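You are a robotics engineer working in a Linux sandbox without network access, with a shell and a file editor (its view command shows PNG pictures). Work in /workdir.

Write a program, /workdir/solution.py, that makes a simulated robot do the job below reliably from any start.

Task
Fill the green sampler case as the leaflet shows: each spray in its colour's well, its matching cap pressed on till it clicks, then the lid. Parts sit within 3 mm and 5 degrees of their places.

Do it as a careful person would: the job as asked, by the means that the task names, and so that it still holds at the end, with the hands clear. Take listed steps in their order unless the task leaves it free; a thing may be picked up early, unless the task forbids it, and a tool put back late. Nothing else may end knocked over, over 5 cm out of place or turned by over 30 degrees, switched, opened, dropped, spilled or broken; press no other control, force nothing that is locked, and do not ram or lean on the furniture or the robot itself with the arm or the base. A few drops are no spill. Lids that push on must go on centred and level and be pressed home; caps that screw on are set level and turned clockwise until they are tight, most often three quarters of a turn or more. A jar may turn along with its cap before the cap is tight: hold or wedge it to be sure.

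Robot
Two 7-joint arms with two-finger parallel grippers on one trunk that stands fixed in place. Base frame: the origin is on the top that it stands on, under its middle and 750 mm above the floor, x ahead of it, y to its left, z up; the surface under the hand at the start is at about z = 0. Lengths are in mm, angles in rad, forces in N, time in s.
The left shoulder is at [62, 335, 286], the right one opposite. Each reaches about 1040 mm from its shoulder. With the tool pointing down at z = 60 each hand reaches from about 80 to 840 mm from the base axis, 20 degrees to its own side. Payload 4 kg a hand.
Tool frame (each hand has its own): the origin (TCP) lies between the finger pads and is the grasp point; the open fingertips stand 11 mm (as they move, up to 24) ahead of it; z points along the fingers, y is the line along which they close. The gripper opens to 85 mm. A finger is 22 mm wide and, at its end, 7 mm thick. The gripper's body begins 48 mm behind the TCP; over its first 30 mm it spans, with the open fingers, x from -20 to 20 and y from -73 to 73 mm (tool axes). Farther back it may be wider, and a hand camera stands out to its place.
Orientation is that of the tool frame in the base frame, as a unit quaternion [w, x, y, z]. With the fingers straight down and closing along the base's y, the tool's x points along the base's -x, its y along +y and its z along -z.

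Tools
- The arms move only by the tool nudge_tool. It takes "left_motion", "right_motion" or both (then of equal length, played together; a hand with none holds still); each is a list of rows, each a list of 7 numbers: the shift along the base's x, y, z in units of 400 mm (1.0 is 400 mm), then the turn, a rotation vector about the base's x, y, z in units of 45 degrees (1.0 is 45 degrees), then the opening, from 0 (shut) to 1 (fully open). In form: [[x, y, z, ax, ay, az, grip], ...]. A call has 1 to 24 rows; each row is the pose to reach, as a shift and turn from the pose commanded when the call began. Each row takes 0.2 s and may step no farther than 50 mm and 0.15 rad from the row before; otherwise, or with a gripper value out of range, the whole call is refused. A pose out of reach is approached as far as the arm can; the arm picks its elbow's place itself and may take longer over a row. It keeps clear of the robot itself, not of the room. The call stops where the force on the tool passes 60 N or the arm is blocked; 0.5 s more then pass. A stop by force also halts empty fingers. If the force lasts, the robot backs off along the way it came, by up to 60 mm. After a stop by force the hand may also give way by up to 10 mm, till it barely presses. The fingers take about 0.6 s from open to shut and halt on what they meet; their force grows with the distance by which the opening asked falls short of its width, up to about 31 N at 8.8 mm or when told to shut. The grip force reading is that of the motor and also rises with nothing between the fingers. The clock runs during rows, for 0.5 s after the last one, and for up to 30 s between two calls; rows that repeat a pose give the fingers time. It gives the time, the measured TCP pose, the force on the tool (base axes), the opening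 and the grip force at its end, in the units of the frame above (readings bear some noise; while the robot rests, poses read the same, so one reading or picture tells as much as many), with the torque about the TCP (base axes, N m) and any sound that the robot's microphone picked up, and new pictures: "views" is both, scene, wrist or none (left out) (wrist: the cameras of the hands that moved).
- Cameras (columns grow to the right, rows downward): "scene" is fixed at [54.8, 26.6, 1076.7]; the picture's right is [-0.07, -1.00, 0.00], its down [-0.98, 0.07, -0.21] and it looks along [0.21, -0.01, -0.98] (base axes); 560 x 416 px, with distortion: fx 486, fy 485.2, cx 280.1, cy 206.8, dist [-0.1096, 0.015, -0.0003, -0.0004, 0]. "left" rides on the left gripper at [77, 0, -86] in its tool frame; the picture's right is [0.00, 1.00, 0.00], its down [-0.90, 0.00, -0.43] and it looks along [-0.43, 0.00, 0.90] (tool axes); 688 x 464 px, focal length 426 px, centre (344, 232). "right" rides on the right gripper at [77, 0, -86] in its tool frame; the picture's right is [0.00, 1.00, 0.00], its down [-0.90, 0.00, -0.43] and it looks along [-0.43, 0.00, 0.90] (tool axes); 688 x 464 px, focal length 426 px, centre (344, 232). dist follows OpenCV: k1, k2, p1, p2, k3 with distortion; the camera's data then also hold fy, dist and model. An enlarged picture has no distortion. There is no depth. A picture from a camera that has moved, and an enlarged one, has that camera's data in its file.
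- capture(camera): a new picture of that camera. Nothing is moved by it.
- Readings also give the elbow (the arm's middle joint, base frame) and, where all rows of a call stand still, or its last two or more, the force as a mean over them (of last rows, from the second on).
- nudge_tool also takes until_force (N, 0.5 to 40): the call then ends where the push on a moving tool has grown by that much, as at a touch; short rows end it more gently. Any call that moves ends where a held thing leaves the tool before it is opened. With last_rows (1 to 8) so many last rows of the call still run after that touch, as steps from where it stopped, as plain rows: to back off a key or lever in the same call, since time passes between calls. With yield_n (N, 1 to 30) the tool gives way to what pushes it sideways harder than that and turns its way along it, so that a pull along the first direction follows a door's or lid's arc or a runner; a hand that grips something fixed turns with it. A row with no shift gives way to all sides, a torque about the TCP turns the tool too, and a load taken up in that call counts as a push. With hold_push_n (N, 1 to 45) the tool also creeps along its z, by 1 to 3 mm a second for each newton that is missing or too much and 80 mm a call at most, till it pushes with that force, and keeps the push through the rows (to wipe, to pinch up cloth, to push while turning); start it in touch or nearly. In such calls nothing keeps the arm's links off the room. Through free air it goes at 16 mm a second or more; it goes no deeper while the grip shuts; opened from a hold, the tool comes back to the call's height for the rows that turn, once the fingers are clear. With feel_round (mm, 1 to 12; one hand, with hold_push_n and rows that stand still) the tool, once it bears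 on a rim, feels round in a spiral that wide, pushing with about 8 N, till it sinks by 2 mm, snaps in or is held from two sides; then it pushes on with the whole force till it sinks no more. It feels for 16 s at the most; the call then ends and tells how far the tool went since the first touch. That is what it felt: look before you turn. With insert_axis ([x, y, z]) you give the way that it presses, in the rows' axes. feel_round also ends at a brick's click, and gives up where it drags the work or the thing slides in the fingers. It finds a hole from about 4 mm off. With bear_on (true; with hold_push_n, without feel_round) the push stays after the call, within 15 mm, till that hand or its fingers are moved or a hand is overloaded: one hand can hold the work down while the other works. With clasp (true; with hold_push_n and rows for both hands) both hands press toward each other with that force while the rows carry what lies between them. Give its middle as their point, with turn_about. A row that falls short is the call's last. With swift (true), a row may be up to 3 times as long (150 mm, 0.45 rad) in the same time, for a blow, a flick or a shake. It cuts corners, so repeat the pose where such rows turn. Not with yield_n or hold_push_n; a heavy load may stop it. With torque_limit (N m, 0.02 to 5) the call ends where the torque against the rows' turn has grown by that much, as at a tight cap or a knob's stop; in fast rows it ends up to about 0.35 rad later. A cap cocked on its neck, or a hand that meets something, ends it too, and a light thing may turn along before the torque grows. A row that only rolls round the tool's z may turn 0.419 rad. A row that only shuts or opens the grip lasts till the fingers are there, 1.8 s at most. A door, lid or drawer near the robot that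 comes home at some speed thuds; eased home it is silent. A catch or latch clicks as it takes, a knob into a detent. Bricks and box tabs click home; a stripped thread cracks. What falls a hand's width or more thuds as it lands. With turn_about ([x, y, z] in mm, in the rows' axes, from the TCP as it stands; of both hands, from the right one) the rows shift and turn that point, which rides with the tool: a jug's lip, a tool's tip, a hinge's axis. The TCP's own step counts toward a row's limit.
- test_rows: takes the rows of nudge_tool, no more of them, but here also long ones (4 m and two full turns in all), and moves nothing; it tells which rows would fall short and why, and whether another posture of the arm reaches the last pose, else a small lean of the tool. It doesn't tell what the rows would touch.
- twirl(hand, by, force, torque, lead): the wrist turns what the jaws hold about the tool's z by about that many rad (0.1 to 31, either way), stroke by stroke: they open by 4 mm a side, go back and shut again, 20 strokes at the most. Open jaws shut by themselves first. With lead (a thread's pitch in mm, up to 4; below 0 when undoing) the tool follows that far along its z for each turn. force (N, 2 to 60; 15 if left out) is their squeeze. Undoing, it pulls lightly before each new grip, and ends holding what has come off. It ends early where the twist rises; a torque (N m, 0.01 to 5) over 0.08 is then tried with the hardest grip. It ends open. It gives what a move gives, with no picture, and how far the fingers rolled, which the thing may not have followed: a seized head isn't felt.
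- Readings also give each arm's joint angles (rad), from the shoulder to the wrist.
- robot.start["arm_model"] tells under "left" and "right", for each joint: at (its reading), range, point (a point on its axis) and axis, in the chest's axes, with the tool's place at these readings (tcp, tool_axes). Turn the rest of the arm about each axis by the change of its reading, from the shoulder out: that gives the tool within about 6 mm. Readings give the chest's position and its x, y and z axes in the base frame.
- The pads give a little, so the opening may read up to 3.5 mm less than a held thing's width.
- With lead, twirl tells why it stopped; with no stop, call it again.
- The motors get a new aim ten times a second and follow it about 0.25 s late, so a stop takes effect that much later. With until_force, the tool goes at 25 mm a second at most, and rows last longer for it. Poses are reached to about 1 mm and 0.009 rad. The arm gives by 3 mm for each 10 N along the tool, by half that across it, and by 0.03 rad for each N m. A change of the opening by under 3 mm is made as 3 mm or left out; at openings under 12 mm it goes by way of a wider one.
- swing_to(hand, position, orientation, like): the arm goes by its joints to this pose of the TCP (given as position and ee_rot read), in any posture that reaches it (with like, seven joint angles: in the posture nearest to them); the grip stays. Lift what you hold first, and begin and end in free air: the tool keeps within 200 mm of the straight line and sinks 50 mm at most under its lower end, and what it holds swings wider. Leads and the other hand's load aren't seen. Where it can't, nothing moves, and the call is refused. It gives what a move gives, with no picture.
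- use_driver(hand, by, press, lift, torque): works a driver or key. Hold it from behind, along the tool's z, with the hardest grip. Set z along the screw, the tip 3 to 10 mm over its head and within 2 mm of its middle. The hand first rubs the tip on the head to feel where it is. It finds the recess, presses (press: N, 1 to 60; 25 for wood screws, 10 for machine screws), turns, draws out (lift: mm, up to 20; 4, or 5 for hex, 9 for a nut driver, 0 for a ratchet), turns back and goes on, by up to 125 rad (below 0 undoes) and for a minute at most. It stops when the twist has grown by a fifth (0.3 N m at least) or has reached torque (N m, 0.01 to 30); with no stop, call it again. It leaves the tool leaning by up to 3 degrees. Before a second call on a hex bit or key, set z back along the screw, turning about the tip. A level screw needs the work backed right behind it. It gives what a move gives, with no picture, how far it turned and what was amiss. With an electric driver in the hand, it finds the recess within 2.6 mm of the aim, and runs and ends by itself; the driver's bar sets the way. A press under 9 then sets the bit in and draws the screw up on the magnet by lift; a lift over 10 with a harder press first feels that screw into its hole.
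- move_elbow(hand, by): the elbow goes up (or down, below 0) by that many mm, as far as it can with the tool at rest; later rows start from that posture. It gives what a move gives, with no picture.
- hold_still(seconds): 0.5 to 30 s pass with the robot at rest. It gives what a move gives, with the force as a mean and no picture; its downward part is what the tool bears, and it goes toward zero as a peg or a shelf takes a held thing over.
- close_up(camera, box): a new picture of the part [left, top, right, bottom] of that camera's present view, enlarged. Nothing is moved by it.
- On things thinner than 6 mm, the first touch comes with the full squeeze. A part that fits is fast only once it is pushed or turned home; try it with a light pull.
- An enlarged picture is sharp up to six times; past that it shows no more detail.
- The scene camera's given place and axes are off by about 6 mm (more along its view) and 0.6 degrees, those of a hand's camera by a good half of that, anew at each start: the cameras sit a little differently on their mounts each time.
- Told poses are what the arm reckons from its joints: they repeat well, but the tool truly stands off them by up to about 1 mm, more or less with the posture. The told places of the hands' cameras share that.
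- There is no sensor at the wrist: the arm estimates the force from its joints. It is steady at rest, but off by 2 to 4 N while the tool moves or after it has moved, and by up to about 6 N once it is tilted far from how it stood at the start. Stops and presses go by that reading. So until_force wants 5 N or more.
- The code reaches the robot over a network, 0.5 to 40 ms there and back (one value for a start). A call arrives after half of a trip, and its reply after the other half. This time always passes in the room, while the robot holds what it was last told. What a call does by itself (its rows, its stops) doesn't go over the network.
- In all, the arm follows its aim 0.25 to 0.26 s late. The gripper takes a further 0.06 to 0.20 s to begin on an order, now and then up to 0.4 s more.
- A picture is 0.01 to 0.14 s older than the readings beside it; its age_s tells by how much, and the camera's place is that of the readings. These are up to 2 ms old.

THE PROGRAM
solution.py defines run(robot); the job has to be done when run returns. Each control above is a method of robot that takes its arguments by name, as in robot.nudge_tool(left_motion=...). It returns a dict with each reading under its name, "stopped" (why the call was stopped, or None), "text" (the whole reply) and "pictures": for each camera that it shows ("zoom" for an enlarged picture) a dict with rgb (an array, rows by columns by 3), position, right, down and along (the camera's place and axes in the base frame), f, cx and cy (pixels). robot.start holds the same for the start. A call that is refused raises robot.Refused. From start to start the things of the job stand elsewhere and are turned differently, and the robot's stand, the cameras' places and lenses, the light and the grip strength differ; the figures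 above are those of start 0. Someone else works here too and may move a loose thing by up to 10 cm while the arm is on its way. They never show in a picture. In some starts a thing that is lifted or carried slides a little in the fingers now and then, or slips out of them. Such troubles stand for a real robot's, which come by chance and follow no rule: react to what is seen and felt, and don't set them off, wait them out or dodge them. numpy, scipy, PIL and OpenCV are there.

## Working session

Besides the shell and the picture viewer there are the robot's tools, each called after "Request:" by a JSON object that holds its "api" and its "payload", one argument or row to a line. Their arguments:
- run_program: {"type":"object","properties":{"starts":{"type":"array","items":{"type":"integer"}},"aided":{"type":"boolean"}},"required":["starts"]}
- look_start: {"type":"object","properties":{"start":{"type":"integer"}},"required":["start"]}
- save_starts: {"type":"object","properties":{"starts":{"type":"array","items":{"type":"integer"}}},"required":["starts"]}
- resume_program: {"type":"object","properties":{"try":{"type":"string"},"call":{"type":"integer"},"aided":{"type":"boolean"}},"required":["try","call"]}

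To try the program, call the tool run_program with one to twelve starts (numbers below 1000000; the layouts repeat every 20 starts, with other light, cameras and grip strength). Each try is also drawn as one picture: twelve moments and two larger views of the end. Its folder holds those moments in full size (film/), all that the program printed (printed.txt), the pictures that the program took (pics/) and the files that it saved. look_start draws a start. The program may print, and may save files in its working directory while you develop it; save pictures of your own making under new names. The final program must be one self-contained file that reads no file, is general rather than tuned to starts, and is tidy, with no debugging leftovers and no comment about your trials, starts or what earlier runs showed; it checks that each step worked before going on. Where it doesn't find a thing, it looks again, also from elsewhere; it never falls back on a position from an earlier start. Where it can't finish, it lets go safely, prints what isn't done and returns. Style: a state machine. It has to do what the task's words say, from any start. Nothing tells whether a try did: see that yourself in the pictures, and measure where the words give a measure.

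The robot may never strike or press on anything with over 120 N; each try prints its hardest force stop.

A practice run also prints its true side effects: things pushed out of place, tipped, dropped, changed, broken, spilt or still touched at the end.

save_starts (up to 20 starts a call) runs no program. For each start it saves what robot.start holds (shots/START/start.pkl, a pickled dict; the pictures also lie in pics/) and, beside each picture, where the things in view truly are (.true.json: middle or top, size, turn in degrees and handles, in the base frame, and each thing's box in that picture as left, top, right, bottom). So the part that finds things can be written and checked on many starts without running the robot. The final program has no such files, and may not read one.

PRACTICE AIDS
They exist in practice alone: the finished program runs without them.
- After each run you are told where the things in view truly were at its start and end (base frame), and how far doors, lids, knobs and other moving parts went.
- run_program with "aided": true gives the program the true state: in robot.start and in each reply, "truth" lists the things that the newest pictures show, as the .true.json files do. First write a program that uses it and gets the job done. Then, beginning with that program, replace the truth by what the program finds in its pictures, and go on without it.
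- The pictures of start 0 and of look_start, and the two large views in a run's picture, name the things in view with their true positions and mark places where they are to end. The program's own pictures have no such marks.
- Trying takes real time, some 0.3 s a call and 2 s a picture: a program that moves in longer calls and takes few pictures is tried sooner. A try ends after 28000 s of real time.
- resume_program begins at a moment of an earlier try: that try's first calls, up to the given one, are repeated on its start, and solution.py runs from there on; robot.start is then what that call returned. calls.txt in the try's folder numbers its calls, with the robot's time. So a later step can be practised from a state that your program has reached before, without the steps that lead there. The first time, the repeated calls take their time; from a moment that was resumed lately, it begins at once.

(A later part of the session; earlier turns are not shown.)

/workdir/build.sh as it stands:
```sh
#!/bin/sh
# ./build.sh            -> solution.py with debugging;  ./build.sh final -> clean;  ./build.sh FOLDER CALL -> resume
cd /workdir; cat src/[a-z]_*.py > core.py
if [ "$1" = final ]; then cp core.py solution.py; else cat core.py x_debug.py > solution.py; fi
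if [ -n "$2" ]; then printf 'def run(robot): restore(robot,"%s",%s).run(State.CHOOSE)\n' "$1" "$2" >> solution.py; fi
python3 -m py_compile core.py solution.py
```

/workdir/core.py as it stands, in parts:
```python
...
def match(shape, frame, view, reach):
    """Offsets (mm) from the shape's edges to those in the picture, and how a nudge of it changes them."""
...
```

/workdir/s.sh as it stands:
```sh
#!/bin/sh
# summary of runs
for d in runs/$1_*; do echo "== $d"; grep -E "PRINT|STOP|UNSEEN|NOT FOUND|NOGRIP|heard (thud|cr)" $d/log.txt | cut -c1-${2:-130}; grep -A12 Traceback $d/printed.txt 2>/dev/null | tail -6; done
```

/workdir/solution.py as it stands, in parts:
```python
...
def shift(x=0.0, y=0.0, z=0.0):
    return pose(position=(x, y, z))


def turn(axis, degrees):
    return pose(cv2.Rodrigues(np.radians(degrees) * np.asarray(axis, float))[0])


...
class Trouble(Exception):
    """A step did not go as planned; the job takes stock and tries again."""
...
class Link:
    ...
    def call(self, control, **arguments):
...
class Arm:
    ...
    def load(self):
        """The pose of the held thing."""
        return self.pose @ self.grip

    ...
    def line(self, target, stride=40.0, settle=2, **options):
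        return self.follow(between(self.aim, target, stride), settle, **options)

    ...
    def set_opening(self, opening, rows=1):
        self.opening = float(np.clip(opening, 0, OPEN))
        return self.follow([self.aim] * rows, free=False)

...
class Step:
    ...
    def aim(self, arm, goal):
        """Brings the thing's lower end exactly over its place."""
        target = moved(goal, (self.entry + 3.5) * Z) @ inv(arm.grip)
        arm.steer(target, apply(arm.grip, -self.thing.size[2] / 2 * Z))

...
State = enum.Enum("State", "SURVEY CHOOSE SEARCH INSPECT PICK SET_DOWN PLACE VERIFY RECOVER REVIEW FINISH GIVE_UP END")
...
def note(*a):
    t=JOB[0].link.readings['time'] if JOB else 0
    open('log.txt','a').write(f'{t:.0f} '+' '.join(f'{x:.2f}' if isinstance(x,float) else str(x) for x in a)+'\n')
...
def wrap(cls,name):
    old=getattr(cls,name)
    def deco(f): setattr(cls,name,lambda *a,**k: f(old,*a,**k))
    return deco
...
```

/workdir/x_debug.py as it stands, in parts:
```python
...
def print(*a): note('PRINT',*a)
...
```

```bash
cd /workdir; cat > x_drop.py <<'E'

WHAT='insert'; DROPS=[0]
@wrap(Job,'descend')
def _(old,self,target,short):
    arm=self.arm
    if arm.held and arm.held.name==WHAT and self.rest is None and DROPS[0]<3:
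        DROPS[0]+=1; r=np.random.default_rng(int(self.link.readings['time']*100))
        off=arm.aim@shift(r.uniform(-40,40),r.uniform(-1,1)*(12,25,45)[DROPS[0]-1],0)@turn(Z,r.uniform(-1,1)*(5,25,40)[DROPS[0]-1])
        arm.line(off); arm.set_opening(arm.width+8,3); note('DROP from',arm.load[:3,3]); 
        t=self.link.call('nudge_tool',**{arm.name+'_motion':[[0,0,0,0,0,0,arm.opening/85]]*5},views='scene').get('truth',[])
        note('TRUE',[(x['centre'],x['yaw'],x['tilt']) for x in t if WHAT in x['name']])
        raise Trouble('test drop')
    return old(self,target,short)
@wrap(Job,'choose')
def _(old,self):
    s=old(self)
    return State.END if WHAT=='insert' and self.steps[0].done else s
E
./build.sh; cat x_drop.py >> solution.py
```

```text
(no output)
```

Request:
{"api": "run_program", "payload": {
  "starts": [46,41,43,44],
  "aided": true
}}

```text
start 46: the program ran to its end; ended at 292 s after 140 calls; force stops 0; side effects: none; picture: runs/041_start46/film.png
truly, at the start (base frame, mm): sampler case middle [378.0, 52.0, 25.0], turned 93.0 degrees; foam insert middle [406.0, 319.0, 32.0], turned 99.0 degrees; sampler lid middle [384.0, -212.0, 44.0], turned -94.0 degrees; yellow sample spray middle [271.0, 160.0, 44.0], turned -89.0 degrees; pink sample spray middle [269.0, 304.0, 44.0], turned -89.0 degrees; purple sample spray middle [272.0, 112.0, 44.0], turned -89.0 degrees; blue sample spray middle [270.0, 256.0, 44.0], turned -89.0 degrees; orange sample spray middle [270.0, 208.0, 44.0], turned -89.0 degrees; yellow spray cap middle [182.0, -126.0, 8.0], turned -163.0 degrees; pink spray cap middle [326.0, -379.0, 8.0], turned -13.0 degrees; purple spray cap middle [452.0, -319.0, 18.0], turned 90.0 degrees;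 blue spray cap middle [264.0, -263.0, 18.0], turned -40.0 degrees; orange spray cap middle [391.0, -347.0, 8.0], turned -123.0 degrees; sampler leaflet middle [593.0, 89.0, 133.0], turned -88.0 degrees; sampler kit board middle [332.0, 5.0, 11.0], turned -89.0 degrees
truly, at the end (base frame, mm): sampler case middle [378.0, 52.0, 25.0], turned 93.0 degrees; foam insert middle [379.0, 52.0, 50.0], turned 93.0 degrees; sampler lid middle [384.0, -212.0, 44.0], turned -94.0 degrees; yellow sample spray middle [271.0, 160.0, 44.0], turned -89.0 degrees; pink sample spray middle [269.0, 304.0, 44.0], turned -89.0 degrees; purple sample spray middle [272.0, 112.0, 44.0], turned -89.0 degrees; blue sample spray middle [270.0, 256.0, 44.0], turned -89.0 degrees; orange sample spray middle [270.0, 208.0, 44.0], turned -89.0 degrees; yellow spray cap middle [182.0, -126.0, 8.0], turned -163.0 degrees; pink spray cap middle [326.0, -379.0, 8.0], turned -13.0 degrees; purple spray cap middle [450.0, -319.0, 17.0], turned -179.0 degrees; blue spray cap middle [263.0, -264.0, 17.0], turned -131.0 degrees; orange spray cap middle [391.0, -347.0, 8.0], turned -123.0 degrees

start 41: the program ran to its end; ended at 201 s after 111 calls; force stops 0; side effects: none; picture: runs/041_start41/film.png
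truly, at the start (base frame, mm): sampler case middle [327.0, 53.0, 25.0], turned 136.0 degrees; foam insert middle [323.0, 314.0, 32.0], turned -112.0 degrees; sampler lid middle [362.0, -226.0, 44.0], turned -90.0 degrees; yellow sample spray middle [222.0, 165.0, 44.0], turned -90.0 degrees; pink sample spray middle [222.0, 309.0, 44.0], turned -90.0 degrees; purple sample spray middle [222.0, 117.0, 44.0], turned -90.0 degrees; blue sample spray middle [222.0, 261.0, 44.0], turned -90.0 degrees; orange sample spray middle [222.0, 213.0, 44.0], turned -90.0 degrees; yellow spray cap middle [259.0, -172.0, 18.0], turned -153.0 degrees; pink spray cap middle [215.0, -320.0, 18.0], turned -19.0 degrees; purple spray cap middle [117.0, -125.0, 8.0], turned -145.0 degrees; blue spray cap middle [284.0, -343.0, 8.0], turned -93.0 degrees; orange spray cap middle [166.0, -224.0, 18.0], turned -152.0 degrees; sampler leaflet middle [561.0, 57.0, 133.0], turned -86.0 degrees; sampler kit board middle [280.0, 9.0, 11.0], turned -90.0 degrees
truly, at the end (base frame, mm): sampler case middle [325.0, 55.0, 25.0], turned 136.0 degrees; foam insert middle [324.0, 55.0, 35.0], turned 136.0 degrees; sampler lid middle [362.0, -226.0, 44.0], turned -90.0 degrees; yellow sample spray middle [222.0, 165.0, 44.0], turned -90.0 degrees; pink sample spray middle [222.0, 309.0, 44.0], turned -90.0 degrees; purple sample spray middle [222.0, 117.0, 44.0], turned -90.0 degrees; blue sample spray middle [222.0, 261.0, 44.0], turned -90.0 degrees; orange sample spray middle [222.0, 213.0, 44.0], turned -90.0 degrees; yellow spray cap middle [258.0, -170.0, 17.0], turned 118.0 degrees; pink spray cap middle [216.0, -318.0, 17.0], turned 69.0 degrees; purple spray cap middle [117.0, -125.0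, 8.0], turned -145.0 degrees; blue spray cap middle [284.0, -343.0, 8.0], turned -93.0 degrees; orange spray cap middle [165.0, -222.0, 17.0], turned 118.0 degrees; sampler kit board middle [280.0, 9.0, 11.0], turned -90.0 degrees; sampler leaflet middle [561.0, 57.0, 133.0], turned -86.0 degrees

start 43: the program ran to its end; ended at 430 s after 194 calls; force stops 0; side effects: none; picture: runs/041_start43/film.png
truly, at the start (base frame, mm): sampler case middle [298.0, -45.0, 25.0], turned -134.0 degrees; foam insert middle [398.0, 310.0, 32.0], turned -67.0 degrees; sampler lid middle [364.0, -235.0, 44.0], turned -90.0 degrees; yellow sample spray middle [223.0, 156.0, 44.0], turned -90.0 degrees; pink sample spray middle [223.0, 300.0, 44.0], turned -90.0 degrees; purple sample spray middle [223.0, 108.0, 44.0], turned -90.0 degrees; blue sample spray middle [223.0, 252.0, 44.0], turned -90.0 degrees; orange sample spray middle [223.0, 204.0, 44.0], turned -90.0 degrees; yellow spray cap middle [132.0, -182.0, 9.0], turned -61.0 degrees; pink spray cap middle [428.0, -292.0, 9.0], turned -79.0 degrees; purple spray cap middle [230.0, -282.0, 18.0], turned 103.0 degrees; blue spray cap middle [148.0, -364.0, 9.0], turned 62.0 degrees; orange spray cap middle [283.0, -212.0, 18.0], turned -60.0 degrees; sampler leaflet middle [572.0, -37.0, 133.0], turned -94.0 degrees; sampler kit board middle [281.0, 0.0, 11.0], turned -90.0 degrees
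truly, at the end (base frame, mm): sampler case middle [298.0, -45.0, 25.0], turned -134.0 degrees; foam insert middle [241.0, 13.0, 30.0], turned -140.0 degrees; sampler lid middle [364.0, -235.0, 44.0], turned -90.0 degrees; yellow sample spray middle [223.0, 156.0, 44.0], turned -90.0 degrees; pink sample spray middle [223.0, 300.0, 44.0], turned -90.0 degrees; purple sample spray middle [223.0, 108.0, 44.0], turned -90.0 degrees; blue sample spray middle [223.0, 252.0, 44.0], turned -90.0 degrees; orange sample spray middle [223.0, 204.0, 44.0], turned -90.0 degrees; yellow spray cap middle [132.0, -182.0, 9.0], turned -61.0 degrees; pink spray cap middle [428.0, -292.0, 9.0], turned -79.0 degrees; purple spray cap middle [228.0, -282.0, 17.0], turned -167.0 degrees; blue spray cap middle [148.0, -364.0, 9.0], turned 62.0 degrees; orange spray cap middle [281.0, -213.0, 17.0], turned -151.0 degrees

start 44: the program ran to its end; ended at 314 s after 164 calls; force stops 0; side effects: none; picture: runs/041_start44/film.png
truly, at the start (base frame, mm): sampler case middle [280.0, 39.0, 25.0], turned -44.0 degrees; foam insert middle [388.0, 359.0, 32.0], turned -102.0 degrees; sampler lid middle [388.0, -180.0, 44.0], turned -91.0 degrees; yellow sample spray middle [258.0, 214.0, 44.0], turned -91.0 degrees; pink sample spray middle [262.0, 358.0, 44.0], turned -91.0 degrees; purple sample spray middle [257.0, 166.0, 44.0], turned -91.0 degrees; blue sample spray middle [260.0, 310.0, 44.0], turned -91.0 degrees; orange sample spray middle [259.0, 262.0, 44.0], turned -91.0 degrees; yellow spray cap middle [196.0, -208.0, 18.0], turned 175.0 degrees; pink spray cap middle [185.0, -264.0, 18.0], turned -62.0 degrees; purple spray cap middle [303.0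, -75.0, 18.0], turned -6.0 degrees; blue spray cap middle [292.0, -269.0, 18.0], turned -25.0 degrees; orange spray cap middle [243.0, -309.0, 9.0], turned -8.0 degrees; sampler leaflet middle [608.0, 41.0, 133.0], turned -95.0 degrees; sampler kit board middle [311.0, 57.0, 11.0], turned -91.0 degrees
truly, at the end (base frame, mm): sampler case middle [280.0, 39.0, 25.0], turned -44.0 degrees; foam insert middle [242.0, 76.0, 62.0], turned 111.0 degrees; sampler lid middle [388.0, -180.0, 44.0], turned -91.0 degrees; yellow sample spray middle [258.0, 214.0, 44.0], turned -91.0 degrees; pink sample spray middle [262.0, 358.0, 44.0], turned -91.0 degrees; purple sample spray middle [257.0, 166.0, 44.0], turned -91.0 degrees; blue sample spray middle [260.0, 310.0, 44.0], turned -91.0 degrees; orange sample spray middle [259.0, 262.0, 44.0], turned -91.0 degrees; yellow spray cap middle [196.0, -211.0, 17.0], turned -95.0 degrees; pink spray cap middle [183.0, -265.0, 17.0], turned -152.0 degrees; purple spray cap middle [303.0, -77.0, 17.0], turned -96.0 degrees; blue spray cap middle [291.0, -271.0, 17.0], turned -115.0 degrees; orange spray cap middle [243.0, -309.0, 9.0], turned -8.0 degrees
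```

```bash
cd /workdir; for d in runs/041_*; do echo == $d; grep -E "PRINT|STOP|UNSEEN|TRUE|seek|seat" $d/log.txt | cut -c1-130; done
```

```text
== runs/041_start41
104 TRUE [([315.0, 64.0, 51.0], 136.0, 11)]
104 PRINT Trouble: test drop.
105   seek insert True 1.40 [314.7  63.7  49.2] err [-0.3 -0.3 -1.8] k005
130 TRUE [([325.0, 83.0, 64.0], 128.0, 0)]
130 PRINT Trouble: test drop.
132   seek insert True 1.38 [324.8  82.4  62.9] err [-0.2 -0.6 -1.1] k011
154 TRUE [([304.0, 56.0, 64.0], 156.0, 0)]
154 PRINT Trouble: test drop.
156   seek insert True 1.39 [303.8  55.3  62.6] err [-0.2 -0.7 -1.4] k017
198   seat True [ 2.8 -0.1  0.9  0.   0.  -0.1] [1.  0.9 1.4]
== runs/041_start43
109 TRUE [([289.0, -55.0, 50.0], 46.0, 11)]
109 PRINT Trouble: test drop.
110   seek insert True 1.40 [288.9 -54.8  48.8] err [-0.1  0.2 -1.2] k005
144 TRUE [([241.0, 13.0, 30.0], -140.0, 90)]
144 PRINT Trouble: test drop.
146   seek insert False 0.00 [269.5 -39.  121.7] err [ 28.5 -52.   91.7] k011
149   seek insert False 0.00 [269.5 -39.  121.7] err [ 28.5 -52.   91.7] k012
152   seek insert False 0.00 [269.5 -39.  121.7] err [ 28.5 -52.   91.7] k013
155   seek insert False 0.00 [269.5 -39.  121.7] err [ 28.5 -52.   91.7] k014
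158   seek insert False 0.00 [269.5 -39.  121.7] err [ 28.5 -52.   91.7] k015
162   seek insert False 0.00 [269.5 -39.  121.7] err [ 28.5 -52.   91.7] k016
165   seek insert False 0.00 [269.5 -39.  121.7] err [ 28.5 -52.   91.7] k017
176   seek insert False 0.00 [269.5 -39.  121.7] err [ 28.5 -52.   91.7] k018
181   seek insert False 0.00 [269.5 -39.  121.7] err [ 28.5 -52.   91.7] k019
190   seek insert False 0.00 [269.5 -39.  121.7] err [ 28.5 -52.   91.7] k020
196   seek insert False 0.00 [269.5 -39.  121.7] err [ 28.5 -52.   91.7] k021
200   seek insert False 0.00 [269.5 -39.  121.7] err [ 28.5 -52.   91.7] k022
206   seek insert False 0.00 [269.5 -39.  121.7] err [ 28.5 -52.   91.7] k023
209   seek insert False 0.00 [269.5 -39.  121.7] err [ 28.5 -52.   91.7] k024
209 PRINT Trouble: the insert is not to be found.
211   seek insert False 0.00 [269.5 -39.  121.7] err [ 28.5 -52.   91.7] k025
216   seek insert False 0.00 [269.5 -39.  121.7] err [ 28.5 -52.   91.7] k026
218   seek insert False 0.00 [269.5 -39.  121.7] err [ 28.5 -52.   91.7] k027
233   seek insert False 0.00 [269.5 -39.  121.7] err [ 28.5 -52.   91.7] k028
236   seek insert False 0.00 [269.5 -39.  121.7] err [ 28.5 -52.   91.7] k029
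239   seek insert False 0.00 [269.5 -39.  121.7] err [ 28.5 -52.   91.7] k030
256   seek insert False 0.00 [269.5 -39.  121.7] err [ 28.5 -52.   91.7] k031
264   seek insert False 0.00 [269.5 -39.  121.7] err [ 28.5 -52.   91.7] k032
278   seek insert False 0.00 [269.5 -39.  121.7] err [ 28.5 -52.   91.7] k033
287   seek insert False 0.00 [269.5 -39.  121.7] err [ 28.5 -52.   91.7] k034
300   seek insert False 0.00 [269.5 -39.  121.7] err [ 28.5 -52.   91.7] k035
305   seek insert False 0.00 [269.5 -39.  121.7] err [ 28.5 -52.   91.7] k036
313   seek insert False 0.00 [269.5 -39.  121.7] err [ 28.5 -52.   91.7] k037
316   seek insert False 0.00 [269.5 -39.  121.7] err [ 28.5 -52.   91.7] k038
316 PRINT Trouble: the insert is not to be found.
321   UNSEEN lid 0.00 -0.00 [0. 0. 0. 0. 0. 0.] err [ 0.2  0.3 -1.2] k039
321   seek lid False 0.00 [ 364.2 -234.7   42.8] err [ 0.2  0.3 -1.2] k040
321   UNSEEN insert 0.00 -0.00 [0. 0. 0. 0. 0. 0.] err [ 28.5 -52.   91.7] k041
321   seek insert False 0.00 [269.5 -39.  121.7] err [ 28.5 -52.   91.7] k042
321   UNSEEN yellow spray 0.00 -0.00 [0. 0. 0. 0. 0. 0.] err [1.6 1.4 0. ] k043
321   seek yellow spray False 0.00 [224.6 157.4  44. ] err [1.6 1.4 0. ] k044
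321   UNSEEN purple spray 0.00 -0.00 [0. 0. 0. 0. 0. 0.] err [ 0.8  0.9 -0.2] k046
321   seek purple spray False 0.00 [223.8 108.9  43.8] err [ 0.8  0.9 -0.2] k047
321   UNSEEN yellow cap 0.00 -0.00 [0. 0. 0. 0. 0. 0.] err [ 1.   0.1 -0.6] k050
321   seek yellow cap False 0.00 [ 133.  -181.9    8.4] err [ 1.   0.1 -0.6] k051
321   UNSEEN pink cap 0.00 -0.00 [0. 0. 0. 0. 0. 0.] err [ 0.8  0.4 -0.6] k052
321   seek pink cap False 0.00 [ 428.8 -291.6    8.4] err [ 0.8  0.4 -0.6] k053
321   UNSEEN purple cap 0.00 -0.00 [0. 0. 0. 0. 0. 0.] err [2.6 0.3 0.3] k054
321   seek purple cap False 0.00 [ 230.6 -281.7   17.3] err [2.6 0.3 0.3] k055
321   UNSEEN blue cap 0.00 -0.00 [0. 0. 0. 0. 0. 0.] err [ 1.   0.7 -0.5] k056
321   seek blue cap False 0.00 [ 149.  -363.3    8.5] err [ 1.   0.7 -0.5] k057
321   UNSEEN orange cap 0.00 -0.00 [0. 0. 0. 0. 0. 0.] err [2.6 1.1 0.4] k058
321   seek orange cap False 0.00 [ 283.6 -211.9   17.4] err [2.6 1.1 0.4] k059
321   seek insert False 0.00 [269.5 -39.  121.7] err [ 28.5 -52.   91.7] k060
327   seek insert False 0.00 [269.5 -39.  121.7] err [ 28.5 -52.   91.7] k061
337   seek insert False 0.00 [269.5 -39.  121.7] err [ 28.5 -52.   91.7] k062
348   seek insert False 0.00 [269.5 -39.  121.7] err [ 28.5 -52.   91.7] k063
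351   seek insert False 0.00 [269.5 -39.  121.7] err [ 28.5 -52.   91.7] k064
364   seek insert False 0.00 [269.5 -39.  121.7] err [ 28.5 -52.   91.7] k065
368   seek insert False 0.00 [269.5 -39.  121.7] err [ 28.5 -52.   91.7] k066
377   seek insert False 0.00 [269.5 -39.  121.7] err [ 28.5 -52.   91.7] k067
382   seek insert False 0.00 [269.5 -39.  121.7] err [ 28.5 -52.   91.7] k068
396   seek insert False 0.00 [269.5 -39.  121.7] err [ 28.5 -52.   91.7] k069
407   seek insert False 0.00 [269.5 -39.  121.7] err [ 28.5 -52.   91.7] k070
410   seek insert False 0.00 [269.5 -39.  121.7] err [ 28.5 -52.   91.7] k071
420   seek insert False 0.00 [269.5 -39.  121.7] err [ 28.5 -52.   91.7] k072
424   seek insert False 0.00 [269.5 -39.  121.7] err [ 28.5 -52.   91.7] k073
424 PRINT Trouble: the insert is not to be found.
430 PRINT Not in place: insert, yellow spray, pink spray, purple spray, blue spray, orange spray, yellow cap, pink cap, purple cap
== runs/041_start44
101 TRUE [([272.0, 58.0, 64.0], 137.0, 0)]
101 PRINT Trouble: test drop.
103   seek insert True 1.40 [271.9  57.4  63.2] err [-0.1 -0.6 -0.8] k005
125 TRUE [([295.0, 13.0, 64.0], 161.0, 0)]
125 PRINT Trouble: test drop.
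127   seek insert True 1.40 [295.4  11.9  63. ] err [ 0.4 -1.1 -1. ] k011
148 TRUE [([242.0, 76.0, 62.0], 111.0, 90)]
148 PRINT Trouble: test drop.
150   seek insert False 0.00 [278.4  88.9 121.8] err [36.4 12.9 59.8] k017
152   seek insert False 0.00 [278.4  88.9 121.8] err [36.4 12.9 59.8] k018
159   seek insert False 0.00 [278.4  88.9 121.8] err [36.4 12.9 59.8] k019
162   seek insert False 0.00 [278.4  88.9 121.8] err [36.4 12.9 59.8] k020
165   seek insert False 0.00 [278.4  88.9 121.8] err [36.4 12.9 59.8] k021
168   seek insert False 0.00 [278.4  88.9 121.8] err [36.4 12.9 59.8] k022
172   seek insert False 0.00 [278.4  88.9 121.8] err [36.4 12.9 59.8] k023
176   seek insert False 0.00 [278.4  88.9 121.8] err [36.4 12.9 59.8] k024
180   seek insert False 0.00 [278.4  88.9 121.8] err [36.4 12.9 59.8] k025
195   seek insert False 0.00 [278.4  88.9 121.8] err [36.4 12.9 59.8] k026
208   seek insert False 0.00 [278.4  88.9 121.8] err [36.4 12.9 59.8] k027
212   seek insert False 0.00 [278.4  88.9 121.8] err [36.4 12.9 59.8] k028
223   seek insert False 0.00 [278.4  88.9 121.8] err [36.4 12.9 59.8] k029
226   seek insert False 0.00 [278.4  88.9 121.8] err [36.4 12.9 59.8] k030
226 PRINT Trouble: the insert is not to be found.
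228   seek insert False 0.00 [278.4  88.9 121.8] err [36.4 12.9 59.8] k031
238   seek insert False 0.00 [278.4  88.9 121.8] err [36.4 12.9 59.8] k032
240   seek insert False 0.00 [278.4  88.9 121.8] err [36.4 12.9 59.8] k033
244   seek insert False 0.00 [278.4  88.9 121.8] err [36.4 12.9 59.8] k034
247   seek insert False 0.00 [278.4  88.9 121.8] err [36.4 12.9 59.8] k035
251   seek insert False 0.00 [278.4  88.9 121.8] err [36.4 12.9 59.8] k036
255   seek insert False 0.00 [278.4  88.9 121.8] err [36.4 12.9 59.8] k037
258   seek insert False 0.00 [278.4  88.9 121.8] err [36.4 12.9 59.8] k038
263   seek insert False 0.00 [278.4  88.9 121.8] err [36.4 12.9 59.8] k039
280   seek insert False 0.00 [278.4  88.9 121.8] err [36.4 12.9 59.8] k040
289   seek insert False 0.00 [278.4  88.9 121.8] err [36.4 12.9 59.8] k041
293   seek insert False 0.00 [278.4  88.9 121.8] err [36.4 12.9 59.8] k042
304   seek insert False 0.00 [278.4  88.9 121.8] err [36.4 12.9 59.8] k043
310   seek insert False 0.00 [278.4  88.9 121.8] err [36.4 12.9 59.8] k044
310 PRINT Trouble: the insert is not to be found.
314 PRINT Not in place: insert, yellow spray, pink spray, purple spray, blue spray, orange spray, yellow cap, pink cap, purple cap
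== runs/041_start46
108 TRUE [([379.0, 52.0, 50.0], 93.0, 44)]
108 PRINT Trouble: test drop.
109   UNSEEN insert 0.02 -0.44 [-2.8 -0.4 -0.1  0.1 -1.1  0.4] err [ -4.1  -1.4 -16.2] k005
112   UNSEEN insert 0.10 -0.12 [-4.6  0.3 -0.3  0.5 -2.1 -4. ] err [ -6.   -0.7 -16.4] k006
115   UNSEEN insert 0.01 -0.49 [-0.8  0.5 -0.1  0.4 -0.6 -4.3] err [ -2.2  -0.5 -16.2] k007
115 PRINT Trouble: the insert is not in its place.
117   seek insert False 0.00 [377.7  51.   33.9] err [ -1.3  -1.  -16.1] k008
120   seek insert False 0.00 [377.7  51.   33.9] err [ -1.3  -1.  -16.1] k009
123   seek insert False 0.00 [377.7  51.   33.9] err [ -1.3  -1.  -16.1] k010
126   seek insert False 0.00 [377.7  51.   33.9] err [ -1.3  -1.  -16.1] k011
129   seek insert False 0.00 [377.7  51.   33.9] err [ -1.3  -1.  -16.1] k012
132   seek insert False 0.00 [377.7  51.   33.9] err [ -1.3  -1.  -16.1] k013
136   seek insert False 0.00 [377.7  51.   33.9] err [ -1.3  -1.  -16.1] k014
141   seek insert False 0.00 [377.7  51.   33.9] err [ -1.3  -1.  -16.1] k015
151   seek insert False 0.00 [377.7  51.   33.9] err [ -1.3  -1.  -16.1] k016
154   seek insert False 0.00 [377.7  51.   33.9] err [ -1.3  -1.  -16.1] k017
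162   seek insert False 0.00 [377.7  51.   33.9] err [ -1.3  -1.  -16.1] k018
165   seek insert False 0.00 [377.7  51.   33.9] err [ -1.3  -1.  -16.1] k019
170   seek insert False 0.00 [377.7  51.   33.9] err [ -1.3  -1.  -16.1] k020
174   seek insert False 0.00 [377.7  51.   33.9] err [ -1.3  -1.  -16.1] k021
174 PRINT Trouble: the insert is not to be found.
176   seek insert False 0.00 [377.7  51.   33.9] err [ -1.3  -1.  -16.1] k022
183   seek insert True 1.23 [388.4  52.6  33.4] err [  9.4   0.6 -16.6] k023
197   UNSEEN insert 0.25 0.20 [ 1.2 -0.4  0.3 -0.1  0.3 -0.1] err [ 10.6   0.1 -16.3] k024
197 PRINT Trouble: the insert is not where it was.
198   seek insert False 0.36 [388.4  52.6  33.4] err [  9.4   0.6 -16.6] k025
202   seek insert False 0.00 [388.4  52.6  33.4] err [  9.4   0.6 -16.6] k026
220   seek insert False 0.00 [388.4  52.6  33.4] err [  9.4   0.6 -16.6] k027
224   seek insert False 0.00 [388.4  52.6  33.4] err [  9.4   0.6 -16.6] k028
226   seek insert True 0.86 [388.6  52.5  34.1] err [  9.6   0.5 -15.9] k029
231   UNSEEN insert 0.25 0.20 [ 0.6 -0.3 -0.1 -0.3  0.8  0. ] err [ 10.2   0.2 -16. ] k030
231 PRINT Trouble: the insert is not where it was.
233   seek insert False 0.00 [388.6  52.5  34.1] err [  9.6   0.5 -15.9] k031
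237   seek insert True 0.78 [386.7  52.4  33.4] err [  7.7   0.4 -16.6] k032
256   UNSEEN insert 0.40 0.39 [-0.7 -0.3  2.4  3.  -5.5  1. ] err [  3.   -5.9 -14.7] k034
256 PRINT Trouble: the insert is not where it was.
264   UNSEEN yellow spray 0.00 0.00 [ 0.3  2.5  0.   0.  -0.  -0. ] err [ 0.7  2.2 -0.2] k037
264   seek yellow spray False 0.00 [271.4 159.7  43.8] err [ 0.4 -0.3 -0.2] k038
264   UNSEEN pink spray 0.00 -0.00 [0. 0. 0. 0. 0. 0.] err [-0.5 -0.6  0.1] k039
264   seek pink spray False 0.00 [268.5 303.4  44.1] err [-0.5 -0.6  0.1] k040
264   UNSEEN blue spray 0.00 -0.00 [0. 0. 0. 0. 0. 0.] err [-0.7 -0.6 -0.5] k042
264   seek blue spray False 0.00 [269.3 255.4  43.5] err [-0.7 -0.6 -0.5] k043
264   UNSEEN orange spray 0.00 -0.00 [0. 0. 0. 0. 0. 0.] err [ 0.2 -0.5 -0.4] k044
264   seek orange spray False 0.00 [270.2 207.5  43.6] err [ 0.2 -0.5 -0.4] k045
264   UNSEEN yellow cap 0.00 -0.00 [0. 0. 0. 0. 0. 0.] err [ 0.2 -0.5  0.3] k046
264   seek yellow cap False 0.00 [ 182.2 -126.5    8.3] err [ 0.2 -0.5  0.3] k047
264   UNSEEN pink cap 0.00 -0.00 [0. 0. 0. 0. 0. 0.] err [0.9 0.2 0.3] k048
264   seek pink cap False 0.48 [ 326.9 -378.8    8.3] err [0.9 0.2 0.3] k049
264   UNSEEN purple cap 0.00 -0.00 [0. 0. 0. 0. 0. 0.] err [3.  0.3 0.4] k050
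264   seek purple cap False 0.00 [ 453.  -318.7   17.4] err [3.  0.3 0.4] k051
264   UNSEEN blue cap 0.00 -0.00 [0. 0. 0. 0. 0. 0.] err [1.8 0.9 0.3] k052
264   seek blue cap False 0.00 [ 264.8 -263.1   17.3] err [1.8 0.9 0.3] k053
264   UNSEEN orange cap 0.00 -0.00 [0. 0. 0. 0. 0. 0.] err [0.  0.2 0.4] k054
264   seek orange cap False 0.00 [ 391.  -346.8    8.4] err [0.  0.2 0.4] k055
280   UNSEEN insert 0.40 0.53 [-0.5 -0.8  2.  -0.3 -8.   0.6] err [  1.4  -5.2 -13.8] k057
280 PRINT Trouble: the insert is not where it was.
292 PRINT Not in place: insert, yellow spray, pink spray, purple spray, blue spray, orange spray, yellow cap, pink cap, purple cap
```

```bash
cd /workdir; python3 - <<'E'
import glob,re,numpy as np
for d in sorted(glob.glob('runs/03[789]_*')+glob.glob('runs/040_*')):
    out=[]; cur=''; first=False
    for l in open(d+'/log.txt'):
        m=re.match(r'(\d+) (PICK|PLACE|SET_DOWN|RECOVER) (.*) #',l)
        if m: cur=m[3]; st=m[2]
        m=re.match(r'(\d+) +grip \S+ \S+ \[(.*?)\]',l)
        if m and st!='RECOVER':
            v=np.array(m[2].split(),float); n=np.hypot(v[0],v[2])
            if n>2.2: out.append(f'{m[1]}:{cur.split()[-1]}{"^" if st=="PICK" else ""}{n:.0f}')
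        if 'STOP' in l and 'left the tool' in l: out.append(f'{l.split()[0]}:{cur.split()[-1]}OUT')
    if out: print(d[5:],' '.join(out))
E
```

```text
037_start11 503:cap^4
037_start14 619:cap5
037_start15 157:spray^3 169:spray2 688:cap^4
037_start3 499:cap^3 595:cap^4 715:cap^3
037_start5 78:insert3 594:cap^3 657:cap^3 725:lid3
037_start6 247:spray^3 257:spray2 602:cap5 649:cap6
037_start8 621:cap^10 627:capOUT
038_start20 691:cap4
038_start24 223:spray^2
038_start28 530:cap^3
038_start29 113:insert5 330:capOUT 401:capOUT 968:lid5
038_start32 474:capOUT 510:cap^4 522:cap5 588:cap3 704:capOUT 1026:cap3
038_start33 113:insert5 506:cap^3
038_start36 755:cap^13 773:cap20 821:cap15
038_start37 429:cap^2
038_start38 277:spray^2 507:cap^3
038_start39 543:cap^3
039_start20 87:insert^3 672:cap7 686:cap3
039_start21 478:cap^2
039_start22 104:insertOUT 134:insert4 507:capOUT
039_start25 339:cap^3
039_start29 88:insert^5 356:cap2
039_start31 798:cap^4 851:cap2 907:lid3
039_start34 106:insert5
039_start35 851:lid5
040_start40 114:insert6
040_start41 358:cap^3
040_start42 398:capOUT
040_start43 583:cap3
040_start47 392:capOUT
040_start48 105:insert5 707:cap2 836:lid4
040_start49 108:insert4 169:spray^2
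040_start50 262:spray2
```

```bash
cd /workdir; ./build.sh 040_start47 228; tail -2 solution.py
```

```text
    return job
def run(robot): restore(robot,"040_start47",228).run(State.CHOOSE)
```

Request:
{"api": "resume_program", "payload": {
  "try": "040_start47",
  "call": 228,
  "aided": true
}}

```text
start 47: the program ran to its end; ended at 829 s after 206 calls; force stops 0; side effects: none; picture: runs/042_start47/film.png
truly, at the start (base frame, mm): sampler case middle [310.0, 35.0, 25.0], turned -163.0 degrees; foam insert middle [388.0, 332.0, 32.0], turned -3.0 degrees; sampler lid middle [388.0, -180.0, 44.0], turned -94.0 degrees; yellow sample spray middle [272.0, 219.0, 44.0], turned -94.0 degrees; pink sample spray middle [281.0, 362.0, 44.0], turned -94.0 degrees; purple sample spray middle [269.0, 171.0, 44.0], turned -94.0 degrees; blue sample spray middle [278.0, 314.0, 44.0], turned -94.0 degrees; orange sample spray middle [275.0, 267.0, 44.0], turned -94.0 degrees; yellow spray cap middle [218.0, 173.0, 18.0], turned -147.0 degrees; pink spray cap middle [225.0, -316.0, 9.0], turned -115.0 degrees; purple spray cap middle [283.0, -257.0, 18.0], turned -179.0 degrees; blue spray cap middle [208.0, -244.0, 18.0], turned 169.0 degrees; orange spray cap middle [191.0, -56.0, 18.0], turned 85.0 degrees; sampler leaflet middle [608.0, 46.0, 133.0], turned -88.0 degrees; sampler kit board middle [320.0, 59.0, 11.0], turned -94.0 degrees
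truly, at the end (base frame, mm): sampler case middle [313.0, 32.0, 25.0], turned -163.0 degrees; foam insert middle [313.0, 31.0, 35.0], turned 17.0 degrees; sampler lid middle [312.0, 31.0, 76.0], turned -163.0 degrees; yellow sample spray middle [252.0, 13.0, 67.0], turned -43.0 degrees; pink sample spray middle [282.0, 22.0, 67.0], turned -89.0 degrees; purple sample spray middle [313.0, 32.0, 67.0], turned 2.0 degrees; blue sample spray middle [344.0, 41.0, 67.0], turned -94.0 degrees; orange sample spray middle [374.0, 49.0, 67.0], turned -60.0 degrees; yellow spray cap middle [252.0, 13.0, 95.0], turned -147.0 degrees; pink spray cap middle [282.0, 22.0, 95.0], turned 62.0 degrees; purple spray cap middle [313.0, 32.0, 95.0], turned 2.0 degrees; blue spray cap middle [344.0, 41.0, 95.0], turned -48.0 degrees; orange spray cap middle [374.0, 49.0, 95.0], turned 62.0 degrees
```

```bash
cd /workdir; ls -d runs/042*; ./s.sh 042; head -30 runs/042*/log.txt | cut -c1-140
```

```text
runs/042_start47
== runs/042_start47
829 PRINT The sampler case is filled and closed.
402 PICK pink cap #228
402   plan right lean 130 1.36 rest [360.  160.   17.5] [0.9 0.5 0. ] cpu 1
410   see pink cap 1.00 1.72 [-1.   0.3  0.5  0.   0.  -0.1] err [-0.9 -0.4 -0.5] k000
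416   see pink cap 0.99 1.70 [ 0.1 -0.  -0.  -0.  -0.   0. ] err [-0.8 -0.4 -0.6] k001
422   grip 0.93 59 [ 0.7 -0.1 -0.2  0.4 -0.1 -1. ] 16.60 err [-0.5  0.1  0.3] k002
422 SET_DOWN pink cap #240
428   grip 0.92 59 [ 0.1  0.  -0.   0.  -0.1 -0. ] 16.60 err [0.8 0.7 0.5] k003
437   see pink cap 1.00 1.80 [-0.4  0.8  0.2 -0.   0.1 -0. ] err [-0.4 -0.2  0.7] k004
437 PICK pink cap #247
437   plan left lean 52 2.19  cpu 1
459   see pink cap 1.00 1.80 [-0.1  0.  -0.1  0.  -0.   0. ] err [-0.5 -0.2  0.6] k005
465   see pink cap 1.00 1.80 [-0.1  0.2 -0.3  0.  -0.   0. ] err [-0.6 -0.   0.4] k006
470   grip 1.00 64 [-0.4  0.   0.4  0.  -0.3 -0.1] 16.60 err [-0.3 -0.  -0.8] k007
470 PLACE pink cap #263
480   see pink spray 0.94 1.65 [-0.6  0.1 -0.5 -0.4  1.1 -0. ] err [-0.8 -0.5 -1. ] k008 k009
483   grip 1.00 62 [ 0.1  0.  -2.3 -0.   0.6  0.1] 16.60 err [ 0.  -0.4 -0.3] k010
493 heard snap
493   felt 20 h -0.66
494   seat True [ 0.2 -1.  -0.2  0.   0.4 -0.2] [ 1.  -0.7 10.5]
498 VERIFY pink cap #278
498   see pink cap 0.99 1.66 [-0.1  0.6  0.8  0.2 -0.1  0.3] err [ 0.5  0.6 -0.4] k011
498 INSPECT purple cap #279
507   see purple cap 1.00 1.70 [-0.  -0.  -0.1 -0.   0.   0. ] err [0.6 0.4 0.3] k012
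517   see purple cap 0.99 1.53 [-0. -0. -0.  0. -0.  0.] err [0.6 0.2 0.1] k013 k014
517   bore 0.008459586 [1. 0. 0.]
517 PICK purple cap #287
517   plan left lean 90 1.00 rest [400.  160.   17.5] [0.5 0.9 0. ] cpu 1
534   see purple cap 0.99 1.53 [-0.6  0.7 -0.1  0.  -0.  -0.1] err [-0.2  0.8 -0.2] k015
539   see purple cap 0.95 1.39 [-0.1 -0.4 -0.1 -0.   0.1  0. ] err [-0.4  0.4 -0.3] k016
544   grip 1.00 38 [-0.9  0.   0.2  0.  -0.  -0.2] 16.60 err [ 0.5 -0.1 -0.6] k017
```

```bash
cd /workdir; ./build.sh
```

```text
(no output)
```

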